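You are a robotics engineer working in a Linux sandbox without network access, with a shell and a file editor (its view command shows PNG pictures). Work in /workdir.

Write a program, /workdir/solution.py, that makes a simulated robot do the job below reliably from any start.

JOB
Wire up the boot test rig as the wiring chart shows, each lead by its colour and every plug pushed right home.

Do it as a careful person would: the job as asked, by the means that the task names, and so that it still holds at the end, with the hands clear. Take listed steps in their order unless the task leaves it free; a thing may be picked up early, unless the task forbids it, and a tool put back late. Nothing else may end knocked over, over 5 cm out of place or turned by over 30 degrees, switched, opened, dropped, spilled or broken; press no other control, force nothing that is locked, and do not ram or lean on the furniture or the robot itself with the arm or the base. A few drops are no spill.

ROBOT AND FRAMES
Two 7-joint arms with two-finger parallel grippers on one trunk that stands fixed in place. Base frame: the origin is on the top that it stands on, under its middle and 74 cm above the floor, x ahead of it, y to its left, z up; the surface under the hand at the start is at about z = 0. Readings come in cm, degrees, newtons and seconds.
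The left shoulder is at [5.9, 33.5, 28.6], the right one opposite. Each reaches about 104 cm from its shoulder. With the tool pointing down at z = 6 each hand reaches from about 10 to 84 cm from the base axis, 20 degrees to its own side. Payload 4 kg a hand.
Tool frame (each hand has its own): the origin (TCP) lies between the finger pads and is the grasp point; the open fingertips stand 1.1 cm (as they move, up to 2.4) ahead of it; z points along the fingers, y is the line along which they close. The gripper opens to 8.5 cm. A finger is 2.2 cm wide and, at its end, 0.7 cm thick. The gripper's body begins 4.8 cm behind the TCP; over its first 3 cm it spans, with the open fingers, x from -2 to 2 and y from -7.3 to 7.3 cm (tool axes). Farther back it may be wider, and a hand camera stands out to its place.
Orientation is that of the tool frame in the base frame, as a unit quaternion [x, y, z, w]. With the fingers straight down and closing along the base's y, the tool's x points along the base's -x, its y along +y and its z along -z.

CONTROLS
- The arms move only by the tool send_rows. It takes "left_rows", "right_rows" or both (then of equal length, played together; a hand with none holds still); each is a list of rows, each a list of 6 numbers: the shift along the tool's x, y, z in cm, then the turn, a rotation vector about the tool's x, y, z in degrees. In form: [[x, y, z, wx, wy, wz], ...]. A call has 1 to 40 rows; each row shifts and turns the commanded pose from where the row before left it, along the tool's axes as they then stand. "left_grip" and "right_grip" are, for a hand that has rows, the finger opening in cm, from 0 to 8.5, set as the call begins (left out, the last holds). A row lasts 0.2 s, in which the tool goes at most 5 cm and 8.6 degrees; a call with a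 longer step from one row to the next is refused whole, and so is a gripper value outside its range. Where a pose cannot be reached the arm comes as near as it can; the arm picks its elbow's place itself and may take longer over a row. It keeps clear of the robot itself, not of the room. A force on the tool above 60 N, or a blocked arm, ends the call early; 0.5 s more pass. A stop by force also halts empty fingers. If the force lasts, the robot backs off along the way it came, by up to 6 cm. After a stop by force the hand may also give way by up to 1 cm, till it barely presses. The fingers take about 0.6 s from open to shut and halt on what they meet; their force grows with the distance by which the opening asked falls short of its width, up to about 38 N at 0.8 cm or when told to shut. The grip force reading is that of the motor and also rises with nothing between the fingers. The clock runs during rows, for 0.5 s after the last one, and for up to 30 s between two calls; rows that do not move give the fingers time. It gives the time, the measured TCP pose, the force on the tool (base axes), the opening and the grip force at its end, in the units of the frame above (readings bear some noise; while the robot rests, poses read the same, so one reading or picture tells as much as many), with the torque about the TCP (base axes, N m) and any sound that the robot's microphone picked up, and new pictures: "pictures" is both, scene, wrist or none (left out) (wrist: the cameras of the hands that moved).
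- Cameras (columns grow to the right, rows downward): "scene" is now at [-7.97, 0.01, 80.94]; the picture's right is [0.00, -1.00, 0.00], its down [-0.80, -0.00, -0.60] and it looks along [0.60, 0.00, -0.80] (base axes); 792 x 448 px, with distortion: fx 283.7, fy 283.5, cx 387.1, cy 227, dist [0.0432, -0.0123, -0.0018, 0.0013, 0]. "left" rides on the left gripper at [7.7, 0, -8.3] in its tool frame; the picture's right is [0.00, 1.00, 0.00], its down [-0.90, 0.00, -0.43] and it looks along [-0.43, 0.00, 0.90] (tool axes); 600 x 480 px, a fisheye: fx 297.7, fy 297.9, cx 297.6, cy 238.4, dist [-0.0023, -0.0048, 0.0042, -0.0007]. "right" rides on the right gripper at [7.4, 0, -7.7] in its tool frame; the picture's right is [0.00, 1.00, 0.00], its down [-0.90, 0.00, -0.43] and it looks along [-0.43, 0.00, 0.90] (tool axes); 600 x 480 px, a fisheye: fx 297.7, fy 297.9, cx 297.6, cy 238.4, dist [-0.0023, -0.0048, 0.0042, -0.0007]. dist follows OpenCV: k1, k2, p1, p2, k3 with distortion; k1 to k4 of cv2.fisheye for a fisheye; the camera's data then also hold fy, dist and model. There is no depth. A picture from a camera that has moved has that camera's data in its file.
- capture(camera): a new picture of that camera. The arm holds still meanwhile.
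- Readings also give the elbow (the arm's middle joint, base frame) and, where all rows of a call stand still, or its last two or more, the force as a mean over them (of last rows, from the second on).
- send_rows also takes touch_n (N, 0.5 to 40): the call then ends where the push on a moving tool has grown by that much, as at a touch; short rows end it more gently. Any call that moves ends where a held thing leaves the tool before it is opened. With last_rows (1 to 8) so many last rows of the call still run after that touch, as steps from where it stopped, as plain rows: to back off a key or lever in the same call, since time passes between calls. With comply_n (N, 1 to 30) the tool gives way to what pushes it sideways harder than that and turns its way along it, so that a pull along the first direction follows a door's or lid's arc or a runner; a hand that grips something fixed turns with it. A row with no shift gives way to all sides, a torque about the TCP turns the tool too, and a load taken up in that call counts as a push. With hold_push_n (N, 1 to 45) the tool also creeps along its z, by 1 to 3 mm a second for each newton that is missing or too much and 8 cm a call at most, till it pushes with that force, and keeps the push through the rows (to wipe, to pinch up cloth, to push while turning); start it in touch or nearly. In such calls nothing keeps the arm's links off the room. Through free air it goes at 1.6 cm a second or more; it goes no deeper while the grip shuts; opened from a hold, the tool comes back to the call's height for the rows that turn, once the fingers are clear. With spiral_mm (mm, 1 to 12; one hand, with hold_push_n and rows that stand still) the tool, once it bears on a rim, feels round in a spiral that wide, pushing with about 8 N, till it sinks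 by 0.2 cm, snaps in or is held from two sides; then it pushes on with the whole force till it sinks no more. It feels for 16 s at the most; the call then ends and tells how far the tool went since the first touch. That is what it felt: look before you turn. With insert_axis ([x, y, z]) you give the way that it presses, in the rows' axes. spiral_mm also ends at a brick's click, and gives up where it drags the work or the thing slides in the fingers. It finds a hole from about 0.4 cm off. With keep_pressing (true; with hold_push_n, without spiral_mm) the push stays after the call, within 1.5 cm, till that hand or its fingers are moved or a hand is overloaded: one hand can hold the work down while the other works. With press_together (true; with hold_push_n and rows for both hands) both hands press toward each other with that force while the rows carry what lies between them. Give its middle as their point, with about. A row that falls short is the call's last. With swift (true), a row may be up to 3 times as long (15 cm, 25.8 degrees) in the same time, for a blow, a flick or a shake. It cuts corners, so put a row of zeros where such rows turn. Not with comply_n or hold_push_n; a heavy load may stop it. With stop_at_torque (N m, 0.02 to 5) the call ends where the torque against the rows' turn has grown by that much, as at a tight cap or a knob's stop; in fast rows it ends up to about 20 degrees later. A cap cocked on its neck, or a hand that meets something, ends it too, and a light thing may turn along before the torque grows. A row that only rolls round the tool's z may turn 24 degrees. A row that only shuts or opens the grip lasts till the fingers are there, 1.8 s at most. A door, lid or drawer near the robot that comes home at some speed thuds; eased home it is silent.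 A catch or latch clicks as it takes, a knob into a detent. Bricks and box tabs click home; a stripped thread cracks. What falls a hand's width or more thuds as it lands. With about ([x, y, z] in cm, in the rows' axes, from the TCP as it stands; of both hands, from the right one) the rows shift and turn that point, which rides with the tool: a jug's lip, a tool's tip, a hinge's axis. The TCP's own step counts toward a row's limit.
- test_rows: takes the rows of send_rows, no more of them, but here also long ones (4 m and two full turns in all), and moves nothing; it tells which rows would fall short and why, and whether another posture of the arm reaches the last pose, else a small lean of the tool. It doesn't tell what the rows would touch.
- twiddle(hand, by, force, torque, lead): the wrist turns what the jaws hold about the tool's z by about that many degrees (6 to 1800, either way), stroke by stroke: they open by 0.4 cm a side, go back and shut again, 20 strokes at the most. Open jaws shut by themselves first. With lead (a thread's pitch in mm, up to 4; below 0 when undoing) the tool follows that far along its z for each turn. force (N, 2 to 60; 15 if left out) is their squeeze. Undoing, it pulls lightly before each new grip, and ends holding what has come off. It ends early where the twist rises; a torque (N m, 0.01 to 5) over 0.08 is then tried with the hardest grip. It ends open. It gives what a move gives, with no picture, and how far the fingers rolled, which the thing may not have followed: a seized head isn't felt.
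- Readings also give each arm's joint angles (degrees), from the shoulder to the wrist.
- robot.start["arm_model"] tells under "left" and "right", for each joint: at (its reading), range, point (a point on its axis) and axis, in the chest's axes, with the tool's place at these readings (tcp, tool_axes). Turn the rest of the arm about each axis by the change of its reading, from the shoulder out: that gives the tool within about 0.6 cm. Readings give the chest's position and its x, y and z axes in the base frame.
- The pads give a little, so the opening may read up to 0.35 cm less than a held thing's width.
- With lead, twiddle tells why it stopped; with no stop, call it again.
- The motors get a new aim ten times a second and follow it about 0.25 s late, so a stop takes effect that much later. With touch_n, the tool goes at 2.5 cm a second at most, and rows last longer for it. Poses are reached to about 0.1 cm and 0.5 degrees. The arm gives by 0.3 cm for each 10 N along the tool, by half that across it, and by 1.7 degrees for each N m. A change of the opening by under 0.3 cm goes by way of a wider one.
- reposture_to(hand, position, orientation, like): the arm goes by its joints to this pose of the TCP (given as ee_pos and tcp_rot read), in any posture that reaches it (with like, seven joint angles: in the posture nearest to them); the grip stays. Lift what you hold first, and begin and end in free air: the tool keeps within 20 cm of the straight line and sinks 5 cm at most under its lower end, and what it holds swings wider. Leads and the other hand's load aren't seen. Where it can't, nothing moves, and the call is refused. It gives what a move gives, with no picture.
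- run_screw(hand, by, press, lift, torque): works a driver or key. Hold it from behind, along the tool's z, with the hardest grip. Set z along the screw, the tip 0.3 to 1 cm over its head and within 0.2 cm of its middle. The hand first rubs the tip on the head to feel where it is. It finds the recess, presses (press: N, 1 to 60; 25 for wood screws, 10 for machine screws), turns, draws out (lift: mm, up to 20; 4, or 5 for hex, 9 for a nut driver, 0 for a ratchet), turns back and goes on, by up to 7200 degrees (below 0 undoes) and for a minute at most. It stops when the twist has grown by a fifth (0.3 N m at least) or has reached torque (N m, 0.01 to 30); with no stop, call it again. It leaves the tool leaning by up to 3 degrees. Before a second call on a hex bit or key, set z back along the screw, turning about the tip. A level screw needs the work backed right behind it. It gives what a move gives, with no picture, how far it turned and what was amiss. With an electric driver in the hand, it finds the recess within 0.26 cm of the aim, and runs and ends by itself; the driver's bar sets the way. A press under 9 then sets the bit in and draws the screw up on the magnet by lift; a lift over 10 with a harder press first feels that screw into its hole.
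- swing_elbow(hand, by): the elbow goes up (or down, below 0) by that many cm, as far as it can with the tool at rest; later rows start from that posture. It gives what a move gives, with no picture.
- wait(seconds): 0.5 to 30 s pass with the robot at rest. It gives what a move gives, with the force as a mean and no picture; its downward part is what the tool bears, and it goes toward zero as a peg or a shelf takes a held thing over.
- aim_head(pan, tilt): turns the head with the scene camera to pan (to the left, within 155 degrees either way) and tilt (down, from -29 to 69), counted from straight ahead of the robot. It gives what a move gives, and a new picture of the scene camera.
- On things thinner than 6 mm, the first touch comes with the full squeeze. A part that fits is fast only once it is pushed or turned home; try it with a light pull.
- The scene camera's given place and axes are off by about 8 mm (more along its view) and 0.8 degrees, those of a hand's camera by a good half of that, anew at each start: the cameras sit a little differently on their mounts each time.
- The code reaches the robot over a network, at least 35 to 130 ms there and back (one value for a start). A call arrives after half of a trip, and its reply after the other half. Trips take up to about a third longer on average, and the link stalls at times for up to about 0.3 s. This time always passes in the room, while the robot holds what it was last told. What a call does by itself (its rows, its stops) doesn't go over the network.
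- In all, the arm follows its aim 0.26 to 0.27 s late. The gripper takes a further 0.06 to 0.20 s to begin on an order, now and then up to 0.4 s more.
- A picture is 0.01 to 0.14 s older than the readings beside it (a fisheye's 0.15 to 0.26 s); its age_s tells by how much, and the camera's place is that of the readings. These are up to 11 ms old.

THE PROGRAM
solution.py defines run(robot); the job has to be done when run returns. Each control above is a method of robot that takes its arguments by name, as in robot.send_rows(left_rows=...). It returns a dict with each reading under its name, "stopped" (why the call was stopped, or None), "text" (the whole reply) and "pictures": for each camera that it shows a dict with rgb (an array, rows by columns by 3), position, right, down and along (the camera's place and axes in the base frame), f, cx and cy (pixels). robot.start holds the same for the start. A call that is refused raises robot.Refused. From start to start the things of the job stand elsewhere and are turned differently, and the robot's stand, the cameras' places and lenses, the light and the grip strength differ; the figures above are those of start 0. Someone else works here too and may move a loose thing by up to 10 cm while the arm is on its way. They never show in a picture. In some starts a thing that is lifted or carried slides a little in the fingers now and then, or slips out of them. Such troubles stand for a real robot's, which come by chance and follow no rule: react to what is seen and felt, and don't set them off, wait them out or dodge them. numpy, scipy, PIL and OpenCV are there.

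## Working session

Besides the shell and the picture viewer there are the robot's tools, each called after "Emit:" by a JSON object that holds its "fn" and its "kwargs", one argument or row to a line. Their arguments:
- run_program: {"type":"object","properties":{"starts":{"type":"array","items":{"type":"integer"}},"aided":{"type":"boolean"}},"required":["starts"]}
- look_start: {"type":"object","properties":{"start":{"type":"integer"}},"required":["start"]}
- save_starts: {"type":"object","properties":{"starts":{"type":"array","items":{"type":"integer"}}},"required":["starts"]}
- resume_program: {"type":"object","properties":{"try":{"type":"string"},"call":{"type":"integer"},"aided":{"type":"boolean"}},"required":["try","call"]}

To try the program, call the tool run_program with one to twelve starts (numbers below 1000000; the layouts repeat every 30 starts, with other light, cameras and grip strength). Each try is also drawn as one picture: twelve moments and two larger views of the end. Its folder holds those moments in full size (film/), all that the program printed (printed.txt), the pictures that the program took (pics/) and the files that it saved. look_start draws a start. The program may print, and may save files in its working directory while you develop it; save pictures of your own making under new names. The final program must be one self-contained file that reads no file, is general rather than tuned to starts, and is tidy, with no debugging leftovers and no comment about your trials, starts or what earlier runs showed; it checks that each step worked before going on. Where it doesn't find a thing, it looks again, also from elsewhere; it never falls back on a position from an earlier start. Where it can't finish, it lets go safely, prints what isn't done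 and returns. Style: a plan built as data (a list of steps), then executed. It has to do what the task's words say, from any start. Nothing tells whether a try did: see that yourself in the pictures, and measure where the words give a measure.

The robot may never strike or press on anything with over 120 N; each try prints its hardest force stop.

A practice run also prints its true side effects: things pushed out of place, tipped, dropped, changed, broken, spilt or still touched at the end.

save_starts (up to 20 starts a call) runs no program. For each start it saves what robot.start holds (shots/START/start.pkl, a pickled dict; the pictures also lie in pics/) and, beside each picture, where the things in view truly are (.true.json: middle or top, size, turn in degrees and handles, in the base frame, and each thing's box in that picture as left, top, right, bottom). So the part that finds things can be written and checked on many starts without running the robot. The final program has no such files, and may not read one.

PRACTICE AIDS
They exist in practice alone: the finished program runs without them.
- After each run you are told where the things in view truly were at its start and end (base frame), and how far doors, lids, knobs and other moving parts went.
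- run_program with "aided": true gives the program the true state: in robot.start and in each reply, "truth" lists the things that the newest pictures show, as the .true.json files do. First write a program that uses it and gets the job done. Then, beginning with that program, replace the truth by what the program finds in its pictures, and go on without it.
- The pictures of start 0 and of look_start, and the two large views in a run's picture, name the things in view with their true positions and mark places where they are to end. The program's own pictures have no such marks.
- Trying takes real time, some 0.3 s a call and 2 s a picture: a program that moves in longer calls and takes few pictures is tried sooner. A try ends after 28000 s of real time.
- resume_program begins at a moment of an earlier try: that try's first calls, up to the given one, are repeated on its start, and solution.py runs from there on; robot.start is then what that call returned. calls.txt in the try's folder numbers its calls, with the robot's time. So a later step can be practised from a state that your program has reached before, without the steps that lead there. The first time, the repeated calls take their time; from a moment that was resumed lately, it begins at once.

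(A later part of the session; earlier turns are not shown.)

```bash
            for colour in CHART:
                sightings[colour].append(self.loose_plugs(top, colour))
        for found in sightings.values():
            best = max(found, key=lambda plugs: sum(plug.score for plug in plugs.values()))
            self.last_seen.update({name: plug.pose for name, plug in best.items()})

    def find(self, name):
        """A view that shows the plug for a socket, and that plug, whether loose or half in."""
        colour, seat = LEAD_OF[name], self.seat(name)
        y = 0.7 * self.last_seen.get(name, seat).place[1] + 0.3 * seat.place[1]
        tops = []
        for aside, back in ((0, 0), (8, 0), (-8, 5), (24, 3), (-24, 3)):
            tops.append(self.overview(y + aside + 3 * (self.tries[name] % 3 - 1), back))
            plug = self.loose_plugs(tops[-1], colour).get(name)
            if self.tries[name] > 1:
                plug = tops[-1].plug_in(colour, SOCKETS[name].kind, seat) or plug
            if plug:
                return tops[-1], plug
        return tops[0], None

    def crowding(self, top, colour, places, width):
        """For each of these grip places on a lead, whether a lead or the unseen is in the fingers' way."""
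        reach = width / 2 + 0.3 + FINGER_THICKNESS
        flat = patch((-1.3, 1.3), (-reach, reach))
        points = np.array([place.apply(flat) for place in places])
        crowded = top.read(top.visible, points).mean(-1) < 0.7
        for other, names in CHART.items():
            hanging = np.interp(self.rig.place[0] - points[..., :1], (4, 15), (SOCKET_HEIGHT - 0.5, 0)) * UP
            solid = top.solid(other).astype(np.float32)
            counted = abs(flat[:, 1]) > width / 2 + 0.6 if other == colour else np.ones(len(flat))
            for level in (points, points + hanging)[:1 + (other != colour and not self.seated.isdisjoint(names))]:
                crowded |= top.read(solid, level) @ counted > 3
        return crowded

    # ---- handling

    def take(self, hand, pose, width):
        """Closes on a thing with the fingertips on the bench; False if they can't get down there.

        The fingers narrow just above the bench, so that they come down inside any cable nearby.
        """
        above = pose.shifted(UP * 1.4)
        hand.move(pose.shifted(UP * 6), above, pace=2.0, grip=width + SPARE_OPENING)
        hand.settle(above, 0.2)
        if not hand.feel(pose.shifted(UP * 0.45), 3, 0.25):
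            hand.grip(width + 0.3)
            hand.feel(pose.shifted(-UP * 0.4), 4, 0.15)
        if hand.pose.place[2] - pose.place[2] > 0.13:
            self.let_go(hand, width)
            return False
        self.squeeze(hand, width)
        return True

    def squeeze(self, hand, width):
        felt = hand.grip(0)
        if abs(felt - width) > (0.14 if width > CABLE_WIDTH else 0.25):
            self.let_go(hand, max(felt, width))
            raise Setback(f'the fingers closed to {felt} cm on what should be {width} cm wide')

    def let_go(self, hand, width):
        hand.grip(width + SPARE_OPENING)
        hand.move(hand.pose.shifted(UP * 4 - AHEAD * 0.3), hand.pose.shifted(UP * 8 - AHEAD * 0.6), pace=2.0)

    def put_down(self, hand, pose, width):
        hand.feel(pose.shifted(UP * 0.7), 8, 1.0)
        hand.feel(hand.pose.shifted(-UP * 0.8), 3, 0.2)
        self.let_go(hand, width)

    def way_to_socket(self, kind, pose, name):
        """The poses through which a plug goes from the bench into its socket."""
        seat, pin = self.seat(name), SHAPES[kind].pin
        from_face = -self.rig.inverse().apply(pose.apply(AHEAD * pin))[0]
        lifted = pose.shifted(UP * (CARRY_HEIGHT - pose.place[2]) - AHEAD * np.clip(4 - from_face, 0, 3))
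        ready = seat @ Pose(-AHEAD * (pin + 0.4))
        above = ready.shifted(UP * (CARRY_HEIGHT - SOCKET_HEIGHT) - AHEAD * 0.4)
        return [pose, pose.toward(lifted, 0.5), lifted, lifted.toward(above, 0.5), above, ready, seat]

    def plugging_grasps(self, kind, pose, name):
        """The grasps that take a plug from this pose right into its socket, best first."""
        shape, way = SHAPES[kind], self.way_to_socket(kind, pose, name)
        if min(self.clearance(step.apply(rod(shape.pin, 0, 1, 1, 0.2))) for step in way[1:3]) < 0.2:
            return []
        rated = [(rank / 3 + max(0, 3 - slack) + (grasp.hand is not self.working), grasp)
                 for rank, lean in enumerate(LEANS)
                 for slack, grasp in self.grasps(tool_on(shape.height, GRIP_BEHIND, lean), way, shape.width)]
        return [grasp for _, grasp in sorted(rated, key=lambda entry: entry[0])]

    def connect(self, name):
        """Takes the plug for a socket there, or first to a place from where that can be done."""
        self.tries[name] += 1
        colour, kind = LEAD_OF[name], SOCKETS[name].kind
        shape = SHAPES[kind]
        top, plug = self.find(name)
        if plug is None:
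            self.shift(top, name, self.last_seen.get(name, self.seat(name)), by_cable=True)
            raise Setback('its plug is nowhere to be seen')
        if plug.pose.place[2] > SOCKET_HEIGHT / 2:
            return self.push_again(plug, name)
        grasp = self.choose(self.plugging_grasps(kind, plug.pose, name))
        if grasp is None:
            self.shift(top, name, plug.pose, by_cable=False)
            raise Setback('its plug lay out of reach')
        hand = grasp.hand
        hand.move(grasp.way[0].shifted(1.5 * HOVER), grasp.way[0].shifted(HOVER), grip=shape.width + SPARE_OPENING)
        close = self.look(hand)
        fits = [fits[kind].pose for fits in close.loose_plugs(colour, [kind], [self.seat(n) for n in self.seated])]
        pose = next((fit for fit in fits if fit.distance(plug.pose) < 1.0 and fit.angle(plug.pose) < 12), None)
        if pose is None:
            raise Setback("its plug wasn't where it had been seen")
        crowded = self.tries[name] % 4 and self.crowding(close, colour, [pose @ Pose(-GRIP_BEHIND * AHEAD)], shape.width)[0]
        if crowded or not self.take(hand, pose @ grasp.tool, shape.width):
            self.shift(top, name, pose, by_cable=True)
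            raise Setback("something lay in the fingers' way")
        taken_at = hand.pose
        held = taken_at.inverse() @ pose
        held = Pose(held.place * (1, 0, 1), grasp.tool.turn.T)
        way = [step @ held.inverse() for step in self.way_to_socket(kind, pose, name)]
        try:
            hand.move(*way[1:-1], pace=2.0, touch_n=10)
            hand.settle(way[-2], 0.1)
            self.push_home(hand, held, name)
        except Setback:
            self.give_back(hand, name, held, taken_at)
            raise

    def push_home(self, hand, held, name):
        """Pushes the held plug in until it snaps, tries it with a light pull and lets go."""
        seat, width = self.seat(name), SHAPES[SOCKETS[name].kind].width
        inward = seat.turn[:, 0]
        reply = hand.send([STILL] * 2, hold_push_n=25, spiral_mm=5, insert_axis=(inward @ hand.pose.turn).tolist())
        gap = -(seat.inverse() @ hand.pose @ held).place[0]
        if hand.read('grip_width') < width - 0.3:
            raise Setback('its plug slipped out of the fingers')
        if gap > (0.5 if 'snap' in str(reply.get('heard')) else 0.15 if self.tries[name] > 1 else -9):
            raise Setback(f"its plug didn't snap in and stopped {gap:.1f} cm short")
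        if not hand.feel(hand.pose.shifted(-inward * 0.6), 3, 0.05):
            raise Setback("its plug didn't hold against a light pull")
        self.seated.add(name)
        self.let_go(hand, width)

    def give_back(self, hand, name, held, taken_at):
        """After a mishap, lays the plug down where it came from, if the fingers still hold it."""
        if name in self.seated:
            return
        if hand.read('grip_width') > 0.5:
            if self.seat(name).distance(hand.pose @ held) < 4:
                hand.feel(hand.pose.shifted(-AHEAD * 2.5), 30, 0.5)
            over = taken_at.shifted(UP * max(1.0, hand.pose.place[2] - taken_at.place[2]))
            hand.feel(over, 10, 2.0)
            self.put_down(hand, Pose((*hand.pose.place[:2], taken_at.place[2]), hand.pose.turn), hand.read('grip_width'))
        self.last_seen[name] = hand.pose @ held

    def push_again(self, plug, name):
        """Grips a plug that sticks in its socket and pushes it home."""
        shape = SHAPES[plug.kind]
        way = [plug.pose, self.seat(name)]
        grasp = self.choose(grasp for lean in LEANS
                            for _, grasp in self.grasps(tool_on(1.4, GRIP_BEHIND + 0.2, lean), way, shape.width))
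        if grasp is None:
            raise Setback("its plug can't be reached in the socket")
        hand, pose = grasp.hand, grasp.way[0]
        hand.move(pose.shifted(HOVER), pose.shifted(UP * 2), pace=2.0, grip=shape.width + SPARE_OPENING)
        hand.move(pose, pace=0.4, touch_n=3)
        self.squeeze(hand, shape.width)
        held = hand.pose.inverse() @ plug.pose
        try:
            self.push_home(hand, held, name)
        except Setback:
            self.give_back(hand, name, held, Pose(pose.place - AHEAD * 5 - UP * (SOCKET_HEIGHT - 0.7), pose.turn))
            raise

    def clear_places(self, top, name, pose):
        """Free places near a plug from where it could go right into its socket, nearest first."""
        colour, kind = LEAD_OF[name], SOCKETS[name].kind
        anchors = [self.seat(other) for other in CHART[colour] if other in self.seated]
        places = [Pose((pose.place[0] + x, pose.place[1] + y, SHAPES[kind].height / 2), turned(pose.yaw * share))
                  for x in range(-16, 17, 2) for y in range(-16, 17, 2) for share in (0, 0.5, 1) if np.hypot(x, y) > 3.5]
        places = [place for place in places if place.place[0] < self.rig.place[0] - 4
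                  and all(place.distance(anchor) < 22 for anchor in anchors)]
        crowded = self.crowding(top, colour, [place @ Pose(-GRIP_BEHIND * AHEAD) for place in places], 4.0)
        order = np.argsort([place.distance(pose) + abs(place.yaw) / 20 + 15 * full for place, full in zip(places, crowded)])
        for place in (places[index] for index in order):
            room = [place.shifted(by) for by in (AHEAD, -AHEAD, LEFT, -LEFT)]
            if all(self.plugging_grasps(kind, near, name) for near in room):
                yield place

    def shift(self, top, name, pose, by_cable):
        """Moves a plug to a better place, held by its body or else drawn along by its cable."""
        colour, shape = LEAD_OF[name], SHAPES[SOCKETS[name].kind]
        anchors = [self.seat(other) for other in CHART[colour] if other in self.seated]
        rear = pose @ Pose(-4 * AHEAD)
        cable = sorted((spot for spot in top.cable_poses(colour) if all(spot.distance(a) > 12 for a in anchors)), key=rear.distance)
        holds = [(pose @ Pose(-GRIP_BEHIND * AHEAD), shape.width, shape.height)][by_cable:]
        holds += [(spot, CABLE_WIDTH, CABLE_WIDTH) for spot in cable[:12]]
        holds = [hold for hold in holds if not self.crowding(top, colour, [hold[0]], hold[1] + 0.4)[0]]
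        places = list(islice(self.clear_places(top, name, pose), 12))

        def options():
            for spot, width, height in holds:
                lift = UP * (0.8 if width == CABLE_WIDTH else 2.0)
                for place in places:
                    end = place @ Pose((*pose.place[:2], place.place[2]), turned(pose.yaw)).inverse() @ spot
                    way = [spot, spot.shifted(lift), spot.toward(end, 0.5).shifted(lift), end.shifted(lift), end]
                    found = [entry for lean in SHIFT_LEANS for yaw in (0, 180)
                             for entry in self.grasps(tool_on(height, 0, lean, yaw), way, width)]
                    if found:
                        widths.append(width)
                        yield next((grasp for slack, grasp in found if slack > 1.5), found[0][1])

        widths = []
        grasp = self.choose(options())
        if grasp is None:
            raise Setback("its plug can't be got at")
        hand, width = grasp.hand, widths[-1]
        hand.move(grasp.way[0].shifted(1.5 * HOVER))
        if self.take(hand, grasp.way[0], width):
            hand.go(grasp.way[1:-1], 2.0, touch_n=6)
            self.put_down(hand, Pose((*hand.pose.place[:2], grasp.way[0].place[2]), hand.pose.turn), width)

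    def inspect(self):
        """Looks at every seated plug; one that has come out, or partly out, counts as loose again."""
        for across in (13, -8, -28):
            names = [name for name in self.seated if -11 < SOCKETS[name].y - across < 12]
            for aside in (0, 5):
                top = self.overview(self.rig.place[1] + across + aside) if names else None
                found = {name: top.plug_in(LEAD_OF[name], SOCKETS[name].kind, self.seat(name)) for name in names}
                names = [name for name, plug in found.items() if not plug or plug.pose.distance(self.seat(name)) > 0.35]
            for name in names:
                self.seated.discard(name)
                if not found[name] and name not in self.loose_plugs(top, LEAD_OF[name]):
                    self.seated.add(name)

    def steady(self):
        """After a setback, opens the working hand and lifts it clear."""
        if self.working:
            self.working.grip(max(2.6, self.working.read('grip_width')))
            self.working.go([self.working.pose.shifted(UP * max(0.0, 11 - self.working.pose.place[2]))], 2.0)

    def socket_order(self):
        """The open sockets, in an order in which a plugged lead seldom hangs over a loose plug."""
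        lying = {name: self.rig.inverse().apply(self.last_seen.get(name, self.seat(name)).apply(-GRIP_BEHIND * AHEAD))
                 for name in SOCKETS if name not in self.seated}

        def hindrance(first, later):
            left, right = (SOCKETS[name].y for name in CHART[first])
            corners = np.array([(0, left), (-10, left), (-15, (left + right) / 2), (-10, right), (0, right)])
            loop = np.linspace(corners[:-1], corners[1:], 12).reshape(-1, 2)
            return sum(max(0.0, 1 - np.linalg.norm(loop - lying[name][:2], axis=1).min() / 5) ** 2
                       for name in CHART[later] if name in lying)

        def cost(order):
            middles = [SOCKETS[CHART[colour][0]].y for colour in order]
            return sum(hindrance(*pair) for pair in combinations(order, 2)) + 1e-3 * np.abs(np.diff([20, *middles])).sum()

        names = []
        for colour in min(permutations(CHART), key=cost):
            ends = [name for name in CHART[colour] if name in lying]
            lies_left = sum(lying[name][1] - SOCKETS[name].y for name in ends) > 0
            names += ends[::-1] if lies_left else ends
        return names


# ------------------------------------------------------------------------------------------------
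# The plan

Step = namedtuple('Step', 'title action arguments tries')
ROUNDS = 3


def carry_out(job, plan):
    """Does the steps in turn, each until it works or its tries are used up; tells whether all worked."""
    worked = 0
    for step in plan:
        for _ in range(step.tries):
            try:
                step.action(*step.arguments)
                worked += 1
                break
            except (Setback, job.robot.Refused) as setback:
                print(f'{step.title}: {setback}')
                job.steady()
    return worked == len(plan)


def run(robot):
    job = Job(robot)
    preparation = [Step('Make room', job.make_room, (), 2), Step('Find the rig', job.survey, (), 3)]
    carry_out(job, preparation)
    if job.rig:
        carry_out(job, [Step('Find the leads', job.scan, (), 2)])
        for _ in range(ROUNDS):
            wiring = [Step(f'Plug {LEAD_OF[name]} into {name}', job.connect, (name,), 5) for name in job.socket_order()]
            if wiring:
                carry_out(job, wiring + [Step('Look the plugs over', job.inspect, (), 2)])
    carry_out(job, [Step('Clear the hands', job.clear_hands, (), 2)])
    undone = [f'{LEAD_OF[name]} in {name}' for name in SOCKETS if name not in job.seated]
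    print('Not done: ' + ', '.join(undone) if undone else 'All eight plugs are home.')
EOF
python - <<'EOF'
s=open('/workdir/src/a_model.py').read()
s=s.replace("from collections import namedtuple\n","from collections import Counter, namedtuple\nfrom itertools import combinations, islice, permutations\n")
s=s.replace("SLEEVE_LENGTH, SLEEVE_WIDTH, CABLE_WIDTH, LEAD_LENGTH = 0.85, 0.6, 0.4, 33.0","SLEEVE_LENGTH, SLEEVE_WIDTH, CABLE_WIDTH = 0.85, 0.6, 0.4")
s=s.replace("""    'white': ('meter IN', 'charger 5V'),
}
""","""    'white': ('meter IN', 'charger 5V'),
}
LEAD_OF = {name: colour for colour, names in CHART.items() for name in names}
""")
open('/workdir/src/a_model.py','w').write(s)
s=open('/workdir/tmp/tp.py').read()
s=s.replace("TopView(v,rig,tool.apply(finger_points(d['width'])))","TopView(v,rig,tool.apply(hand_points(d['width'],True)),[(0,0,0),(5.9,33.5,0),(5.9,-33.5,0)])")
s=s.replace("seated=[(SOCKETS[n].kind,d['rigp']@Pose(socket_spot(n))) for n in d['seated']]","seated=[d['rigp']@Pose(socket_spot(n)) for n in d['seated']]")
s=s.replace("{k:round(v.score,2) for","{k:round(float(v.score),2) for")
s=s.replace("    cv2.imwrite(f'tmp/top_","""    im=draw(top,allp)
    for c in CHART:
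        for p in top.cable_poses(c): cv2.line(im,*[tuple(map(int,q)) for q in top.cells(p.apply([(0,-.6,0),(0,.6,0)]))],(0,255,255),1)
    cv2.imwrite(f'tmp/top_""").replace("draw(top,allp)); print","im); print")
open('/workdir/tmp/tp.py','w').write(s)
EOF
python tmp/tp.py 'runs/008_start*/snap*' > tmp/o.txt; grep -c ok tmp/o.txt; grep -v '   t' tmp/o.txt | grep -v ' ok '; grep '   t' tmp/o.txt | head -3;  grep ' ok ' tmp/o.txt | grep -E 'white|black'
```

```text
138
008_start1 055 MISSED black banana [35.87 25.4   0.6 ]
008_start7 037 MISSED blue slim [38.71 -5.58  0.5 ]
   t 0.72
   t 0.56
   t 0.2
008_start1 011 ok black banana {'banana': 0.87} [ 0.07 -0.16] -0.6 h28 a24 
008_start1 011 ok black banana {'banana': 0.78} [-0.02 -0.25] 0.7 h28 a32 
008_start1 012 ok white wide {'slim': 0.9, 'wide': 0.95} [0.   0.04] 0.9 h28 a12 
008_start1 012 ok white slim {'slim': 0.89, 'wide': 0.77} [0.31 0.05] -0.1 h28 a9 
008_start1 013 ok white wide {'slim': 0.86, 'wide': 0.91} [0.28 0.02] -0.2 h16 a31 
008_start1 013 ok white slim {'slim': 0.82, 'wide': 0.65} [0.11 0.19] 1.1 h16 a39 
008_start1 018 ok white slim {'slim': 0.88, 'wide': 0.75} [0.4  0.01] -0.0 h28 a10 
008_start1 019 ok white slim {'slim': 0.89, 'wide': 0.65} [0.13 0.07] 0.9 h15 a38 
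008_start1 036 ok black banana {'banana': 0.86} [ 0.01 -0.2 ] -1.0 h28 a30 
008_start1 036 ok black banana {'banana': 0.77} [-0.09 -0.39] -1.1 h28 a38 
008_start1 042 ok black banana {'banana': 0.85} [ 0.09 -0.2 ] -0.6 h28 a32 
008_start1 042 ok black banana {'banana': 0.79} [-0.09 -0.25] 1.3 h28 a39 
008_start1 043 ok black banana {'banana': 0.76} [-0.13 -0.53] -3.9 h15 a44 
008_start1 048 ok black banana {'banana': 0.91} [ 0.1  -0.16] -0.9 h28 a25 
008_start1 048 ok black banana {'banana': 0.77} [-0.2  -0.48] -3.4 h28 a33 
008_start1 049 ok black banana {'banana': 0.93} [ 0.05 -0.03] 0.8 h15 a37 
008_start1 049 ok black banana {'banana': 0.89} [-0.03 -0.02] -2.5 h15 a43 
008_start1 054 ok black banana {'banana': 0.82} [-0.41 -0.  ] -0.8 h28 a27 
008_start2 011 ok black banana {'banana': 0.98} [ 0.07 -0.11] 0.6 h28 a36 
008_start2 011 ok black banana {'banana': 0.96} [-0.04 -0.02] 0.6 h28 a26 
008_start2 012 ok white wide {'slim': 0.93, 'wide': 0.96} [0.02 0.02] -0.3 h28 a24 
008_start2 012 ok white slim {'slim': 0.92, 'wide': 0.78} [-0.03  0.07] 0.6 h28 a24 
008_start2 013 ok white wide {'slim': 0.89, 'wide': 0.97} [ 0.22 -0.06] 0.3 h15 a44 
008_start2 013 ok white slim {'slim': 0.92, 'wide': 0.77} [ 0.17 -0.01] -0.5 h15 a37 
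008_start2 018 ok white wide {'slim': 0.9, 'wide': 0.97} [0.25 0.01] -0.0 h28 a28 
008_start2 019 ok white wide {'slim': 0.93, 'wide': 0.95} [ 0.23 -0.06] 0.5 h28 a38 
008_start2 025 ok white wide {'slim': 0.91, 'wide': 0.95} [ 0.24 -0.04] 0.9 h28 a39 
008_start2 031 ok black banana {'banana': 0.95} [ 0.12 -0.11] 2.1 h28 a41 
008_start2 031 ok black banana {'banana': 0.93} [ 0.09 -0.1 ] 0.1 h28 a31 
008_start2 032 ok black banana {'banana': 0.96} [0.03 0.  ] 1.5 h15 a44 
008_start2 032 ok black banana {'banana': 0.95} [-0.03 -0.09] 2.1 h15 a53 
008_start2 037 ok black banana {'banana': 0.97} [ 0.06 -0.16] 1.2 h28 a41 
008_start2 037 ok black banana {'banana': 0.95} [ 0.11 -0.07] 0.1 h28 a31 
008_start2 038 ok black banana {'banana': 0.97} [0.12 0.05] 0.8 h15 a49 
008_start2 043 ok black banana {'banana': 0.98} [ 0.07 -0.05] 0.5 h28 a27 
008_start2 043 ok black banana {'banana': 0.98} [ 0.08 -0.14] 0.8 h28 a36 
008_start2 044 ok black banana {'banana': 0.97} [ 0.07 -0.03] 0.3 h15 a37 
008_start2 044 ok black banana {'banana': 0.79} [-0.29  0.17] -1.9 h15 a42 
008_start2 049 ok black banana {'banana': 0.96} [ 0.03 -0.03] 0.5 h28 a27 
008_start2 050 ok black banana {'banana': 0.96} [-0.03 -0.06] -1.5 h15 a36 
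008_start2 056 ok white wide {'slim': 0.89, 'wide': 0.97} [ 0.15 -0.02] 0.6 h28 a29 
008_start7 011 ok black banana {'banana': 0.95} [-0.01 -0.03] 0.7 h28 a32 
008_start7 011 ok black banana {'banana': 0.94} [0.02 0.06] -0.4 h28 a22 
008_start7 012 ok white wide {'slim': 0.93, 'wide': 0.96} [0.08 0.03] -0.1 h28 a21 
008_start7 012 ok white slim {'slim': 0.94, 'wide': 0.81} [0.14 0.07] -0.5 h28 a16 
008_start7 013 ok white wide {'slim': 0.91, 'wide': 0.93} [0.36 0.07] -0.9 h16 a29 
008_start7 013 ok white slim {'slim': 0.85, 'wide': 0.69} [0.2  0.22] -0.2 h16 a38 
008_start7 018 ok white slim {'slim': 0.94, 'wide': 0.8} [0.13 0.11] 0.1 h28 a16 
008_start7 019 ok white slim {'slim': 0.96, 'wide': 0.85} [0.06 0.1 ] 1.2 h28 a22 
008_start7 025 ok white slim {'slim': 0.97, 'wide': 0.85} [0.03 0.1 ] 1.0 h28 a22 
008_start7 031 ok black banana {'banana': 0.93} [-0.03 -0.02] 0.9 h29 a38 
008_start7 031 ok black banana {'banana': 0.86} [-0.06  0.04] -0.3 h29 a26 
008_start7 037 ok black banana {'banana': 0.93} [-0.06 -0.04] 0.7 h28 a38 
008_start7 037 ok black banana {'banana': 0.88} [-0.05  0.06] -0.4 h28 a27 
008_start7 043 ok black banana {'banana': 0.94} [ 0.   -0.06] 0.1 h28 a33 
008_start7 043 ok black banana {'banana': 0.91} [0.01 0.05] -0.2 h28 a22 
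```

```bash
cd /workdir; ls; wc -l src/*; cat src/a_model.py src/b_rig.py
```

```text
lib0.py
main.py
pics
runs
shots
solution.py
src
start0
tmp
  169 src/a_model.py
  137 src/b_rig.py
  201 src/c_plugs.py
  131 src/d_hand.py
   61 src/dev_truth.py
  432 src/e_job.py
 1131 total
"""Wires the boot test rig as its chart shows.

The head camera finds the rig roughly. Each hand camera then pictures the sockets from several
sides, which gives the rig's exact place and the camera's true seat on its mount. Each plug is
found on the bench by its colour and shape, gripped from above, pushed into its socket until it
snaps, tugged lightly and let go. Last, all plugs are looked over and any that isn't home is redone.

Lengths are in cm, angles in degrees, forces in newtons. A pose is a place and a rotation matrix in
the base frame. A plug's own frame lies in the middle of its body's front face, x along the pin.
"""
from collections import Counter, namedtuple
from itertools import combinations, islice, permutations

import cv2
import numpy as np
from scipy.ndimage import map_coordinates
from scipy.optimize import least_squares
from scipy.spatial.transform import Rotation

# ------------------------------------------------------------------------------------------------
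# The equipment. The rig's frame lies on the bench under the tester's + socket, x into the boxes.

Shape = namedtuple('Shape', 'length width height corner pin')
SHAPES = {
    'banana': Shape(length=2.8, width=1.2, height=1.2, corner=0.6, pin=1.6),
    'wide': Shape(length=2.68, width=1.6, height=0.9, corner=0.2, pin=0.9),
    'slim': Shape(length=2.65, width=1.3, height=0.8, corner=0.2, pin=0.7),
}
SLEEVE_LENGTH, SLEEVE_WIDTH, CABLE_WIDTH = 0.85, 0.6, 0.4

Box = namedtuple('Box', 'right left height depth paint')
BOXES = {
    'supply': Box(12.6, 25.2, 10.9, 10.0, (200, 195, 175)),
    'tester': Box(-9.3, 7.3, 8.0, 10.0, (75, 80, 90)),
    'meter': Box(-24.3, -14.6, 9.2, 7.0, (160, 130, 30)),
    'charger': Box(-37.8, -30.0, 8.0, 8.8, (150, 152, 145)),
}
Socket = namedtuple('Socket', 'box y kind ring')
RED_RING, BLACK_RING = (170, 45, 40), (41, 41, 44)
SOCKETS = {
    'supply -': Socket('supply', 21.4, 'banana', BLACK_RING),
    'supply +': Socket('supply', 16.6, 'banana', RED_RING),
    'tester -': Socket('tester', 4.5, 'banana', BLACK_RING),
    'tester +': Socket('tester', 0.0, 'banana', RED_RING),
    'tester USB': Socket('tester', -6.0, 'slim', None),
    'meter OUT': Socket('meter', -17.1, 'wide', None),
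    'meter IN': Socket('meter', -21.9, 'slim', None),
    'charger 5V': Socket('charger', -34.0, 'wide', None),
}
SOCKET_HEIGHT = 5.0
BENCH_LEFT, BENCH_RIGHT = 55.0, -65.0  # a wall rises from the right edge

# The wiring chart: each lead's colour and the sockets that it joins, the left one first.
CHART = {
    'black': ('supply -', 'tester -'),
    'red': ('supply +', 'tester +'),
    'blue': ('tester USB', 'meter OUT'),
    'white': ('meter IN', 'charger 5V'),
}
LEAD_OF = {name: colour for colour, names in CHART.items() for name in names}

AHEAD, LEFT, UP = np.eye(3)


class Setback(Exception):
    """A step didn't work out."""


# ------------------------------------------------------------------------------------------------
# Poses and cameras

class Pose:
    def __init__(self, place=(0, 0, 0), turn=None):
        self.place = np.array(place, float)
        self.turn = np.eye(3) if turn is None else np.array(turn, float)

    def __matmul__(self, other):
        return Pose(self.apply(other.place), self.turn @ other.turn)

    def apply(self, points):
        return np.asarray(points, float) @ self.turn.T + self.place

    def inverse(self):
        return Pose(-self.turn.T @ self.place, self.turn.T)

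    def shifted(self, by):
        return Pose(self.place + by, self.turn)

    def toward(self, other, part):
        swing = Rotation.from_matrix(self.turn.T @ other.turn).as_rotvec()
        return Pose(self.place + part * (other.place - self.place),
                    self.turn @ Rotation.from_rotvec(part * swing).as_matrix())

    def distance(self, other):
        return float(np.linalg.norm(self.place - other.place))

    def angle(self, other):
        return float(np.degrees(Rotation.from_matrix(self.turn.T @ other.turn).magnitude()))

    @property
    def yaw(self):
        return float(np.degrees(np.arctan2(self.turn[1, 0], self.turn[0, 0])))


def turned(yaw=0.0, rise=0.0, roll=0.0):
    """The rotation that turns x to the left by yaw, lifts it by rise and rolls about it."""
    return Rotation.from_euler('ZYX', [yaw, -rise, roll], degrees=True).as_matrix()


def fingers_down(yaw=0.0, lean=0.0, roll=0.0):
    """A tool orientation: fingers down, their tips ahead of the wrist by the angle lean."""
    return turned(yaw, lean, roll) @ np.diag([-1.0, 1.0, -1.0])


def nudge(values):
    """The pose for three shifts and a rotation vector."""
    return Pose(values[:3], Rotation.from_rotvec(values[3:], degrees=True).as_matrix())


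class View:
    """A picture with its camera; mount is the camera's true pose relative to the stated one."""

    def __init__(self, picture, mount=None):
        self.picture = picture
        self.rgb = picture['rgb']
        axes = np.array([picture['right'], picture['down'], picture['along']], float).T
        self.stated = Pose(picture['position'], Rotation.from_matrix(axes).as_matrix())
        self.camera = self.stated @ (mount or Pose())
        self.focal = np.array([picture['f'], picture.get('fy', picture['f'])], float)
        self.middle = np.array([picture['cx'], picture['cy']], float)
        self.dist = np.array(picture['dist'], float)
        self.fisheye = picture['model'] == 'fisheye'

    def project(self, points, camera=None):
        x, y, z = np.moveaxis((camera or self.camera).inverse().apply(points), -1, 0)
        k = self.dist
        if self.fisheye:
            radius = np.hypot(x, y) + 1e-9
            t = np.minimum(np.arctan2(radius, z), 1.5)
            t2 = t * t
            gain = t * (1 + t2 * (k[0] + t2 * (k[1] + t2 * (k[2] + t2 * k[3])))) / radius
            flat = x * gain, y * gain
        else:
            x, y = x / np.maximum(z, 1e-3), y / np.maximum(z, 1e-3)
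            r2 = np.minimum(x * x + y * y, 3.0)
            gain = 1 + r2 * (k[0] + r2 * (k[1] + r2 * k[4]))
            flat = (x * gain + 2 * k[2] * x * y + k[3] * (r2 + 2 * x * x),
                    y * gain + 2 * k[3] * x * y + k[2] * (r2 + 2 * y * y))
        return np.stack(flat, -1) * self.focal + self.middle

    def shows(self, pixels, margin=0):
        """Which pixels lie in the picture, and for a fisheye within its lit circle."""
        rows, columns = self.rgb.shape[:2]
        inside = np.all((pixels >= margin) & (pixels <= [columns - 1 - margin, rows - 1 - margin]), -1)
        if self.fisheye:
            inside &= np.linalg.norm(pixels - self.middle, axis=-1) < 1.06 * self.focal[0] - margin
        return inside

    def sample(self, pixels, image=None):
        pixels = pixels.astype(np.float32)
        image = self.rgb if image is None else image
        return cv2.remap(image, pixels[..., 0], pixels[..., 1], cv2.INTER_LINEAR).astype(np.float32)


def grid(corner, across, down, columns, rows):
    return (np.asarray(corner, float) + np.arange(columns)[None, :, None] * across
            + np.arange(rows)[:, None, None] * down)


# ------------------------------------------------------------------------------------------------
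# Finding the rig

def rough_rig(view):
    """The rig's pose to a cm or two, by the tester's green board and the meter's yellow top."""
    step, far, left = 0.25, 75.0, 40.0
    marks = [  # height, colour test, extent in x and in y
        (8.3, lambda r, g, b: g - np.maximum(r, b) > 0.18 * g + 3, (2.6, 7.7), (-5.8, 3.7)),
        (9.1, lambda r, g, b: np.minimum(r, g) - b > 0.35 * g + 3, (0.0, 7.0), (-24.3, -14.6)),
    ]
    spots = grid((11, 7, 0), -LEFT * step, -AHEAD * step, 140, 52)
    scores = []
    for height, test, xs, ys in marks:
        pixels = view.project(grid((far, left, height), -LEFT * step, -AHEAD * step, 400, 240))
        found = test(*np.moveaxis(view.sample(pixels), -1, 0)).astype(np.float32)
        outside = np.maximum.reduce([xs[0] - spots[..., 0], spots[..., 0] - xs[1],
                                     ys[0] - spots[..., 1], spots[..., 1] - ys[1]])
        rim = (outside > 0) & (outside < 2) & (spots[..., 0] > xs[0])
        kernel = (outside <= 0) / np.sum(outside <= 0) - 0.5 * rim / rim.sum()
        scores.append(cv2.matchTemplate(found, kernel.astype(np.float32), cv2.TM_CCORR))
    row, column = np.unravel_index(np.argmax(sum(scores)), scores[0].shape)
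    if min(score[row, column] for score in scores) < 0.3:
        return None
    return Pose((far - 11 - row * step, left - 7 - column * step, 0))


def socket_spot(name):
    return np.array([0, SOCKETS[name].y, SOCKET_HEIGHT])


def socket_template(name, step):
    """A socket as seen square on: a dark hole in a metal rim, on a ring or the box's paint."""
    socket = SOCKETS[name]
    half = np.round(np.array([1.2, 1.2] if socket.ring else [0.64, 1.0]) / step).astype(int)
    z, y = np.mgrid[-half[0]:half[0] + 1, -half[1]:half[1] + 1] * step
    if socket.ring:
        outside = np.hypot(y, z) - 0.24
        layers = [(0.76, socket.ring)]
    else:
        width, height = (0.63, 0.26) if socket.kind == 'wide' else (0.46, 0.16)
        outside = np.maximum(abs(y) - width, abs(z) - height)
        layers = []
    image = np.zeros(y.shape + (3,)) + BOXES[socket.box].paint
    for reach, paint in layers + [(0.08, (120, 120, 120)), (0.0, (30, 30, 35))]:
        cover = np.clip(0.5 - (outside - reach) / step, 0, 1)[..., None]
        image += cover * (paint - image)
    return cv2.GaussianBlur(image.astype(np.float32), (0, 0), 0.05 / step)


def socket_scores(view, rig, name, step, reach):
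    """How well a socket matches at each shift across the rig's face, up to reach either way."""
    template = socket_template(name, step)
    rows, columns = np.array(template.shape[:2]) + 2 * round(reach / step)
    corner = socket_spot(name) + step * (LEFT * (columns - 1) + UP * (rows - 1)) / 2
    patch = view.sample(view.project(rig.apply(grid(corner, -LEFT * step, -UP * step, columns, rows))))
    return cv2.matchTemplate(patch, template, cv2.TM_CCOEFF_NORMED)


def peak(scores, step):
    """The best score and its shift across the face, finer than a step; no score at the map's edge."""
    row, column = np.unravel_index(np.argmax(scores), scores.shape)
    middle = len(scores) // 2
    if max(abs(row - middle), abs(column - middle)) >= middle:
        return 0.0, np.zeros(3)
    shift = np.zeros(3)
    for axis, index, (a, b, c) in ((UP, row, scores[row - 1:row + 2, column]),
                                   (LEFT, column, scores[row, column - 1:column + 2])):
        shift -= axis * step * (index - middle + 0.5 * (a - c) / min(a - 2 * b + c, -1e-6))
    return float(scores[row, column]), shift


def sockets_in(view, rig):
    spots = {name: rig.apply(socket_spot(name)) for name in SOCKETS}
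    sight = {name: spot - view.camera.place for name, spot in spots.items()}
    return [name for name in SOCKETS if view.shows(view.project(spots[name]), 12)
            and sight[name] @ rig.turn[:, 0] > 0.45 * np.linalg.norm(sight[name])]


def line_up(view, rig):
    """The rig, shifted to where its row of sockets best fits this one picture."""
    names = sockets_in(view, rig)
    best, pose = 0.0, rig
    for depth in np.arange(-3.6, 3.7, 0.6) if names else ():
        trial = rig @ Pose(depth * AHEAD)
        maps = [socket_scores(view, trial, name, 0.1, 4.0) for name in names]
        score, shift = peak(sum(cv2.GaussianBlur(np.maximum(m, 0) ** 3, (0, 0), 1.5) for m in maps), 0.1)
        if score > best:
            best, pose = score, trial @ Pose(shift)
    return pose


def sight_sockets(view, rig, reach):
    """The pixels of the sockets that show clearly near where they are expected."""
    found = {}
    for name in sockets_in(view, rig):
        score, shift = peak(socket_scores(view, rig, name, 0.04, reach), 0.04)
        if score > 0.8:
            found[name] = view.project(rig.apply(socket_spot(name) + shift))
    return found


def adjust(sightings, rough):
    """Fits the rig's pose and the hand cameras' mounts to sightings (side, view, {socket: pixel}).

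    Returns them with the number of sightings that agree, per side.
    """
    spread = np.array([3, 3, 0.1, 0.01, 0.01, 2] + [1, 1, 1, 0.7, 0.7, 0.7] * 2)

    def unpack(values):
        return rough @ nudge(values[:6]), {'left': nudge(values[6:12]), 'right': nudge(values[12:])}

    def misses(values):
        rig, mounts = unpack(values)
        return [(side, view.project(rig.apply([socket_spot(name) for name in found]), view.stated @ mounts[side])
                 - list(found.values())) for side, view, found in sightings if found]

    def residuals(values):
        return np.concatenate([miss.ravel() / 0.3 for _, miss in misses(values)] + [values / spread])

    values = np.zeros(18)
    for loss, scale in (('soft_l1', 3.0), ('cauchy', 2.0)):
        values = least_squares(residuals, values, loss=loss, f_scale=scale).x
    agreeing = {'left': 0, 'right': 0}
    for side, miss in misses(values):
        agreeing[side] += int(np.sum(np.linalg.norm(miss, axis=1) < 1.0))
    return *unpack(values), agreeing


def calibrate(pictures, rough):
    """The rig's pose and the cameras' mounts from pictures (side, picture) of the sockets."""
    views = [(side, View(picture)) for side, picture in pictures]
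    rig, mounts, _ = adjust([(side, view, sight_sockets(view, line_up(view, rough), 0.6))
                             for side, view in views], rough)
    views = [(side, View(picture, mounts[side])) for side, picture in pictures]
    return adjust([(side, view, sight_sockets(view, rig, 0.4)) for side, view in views], rough)
```

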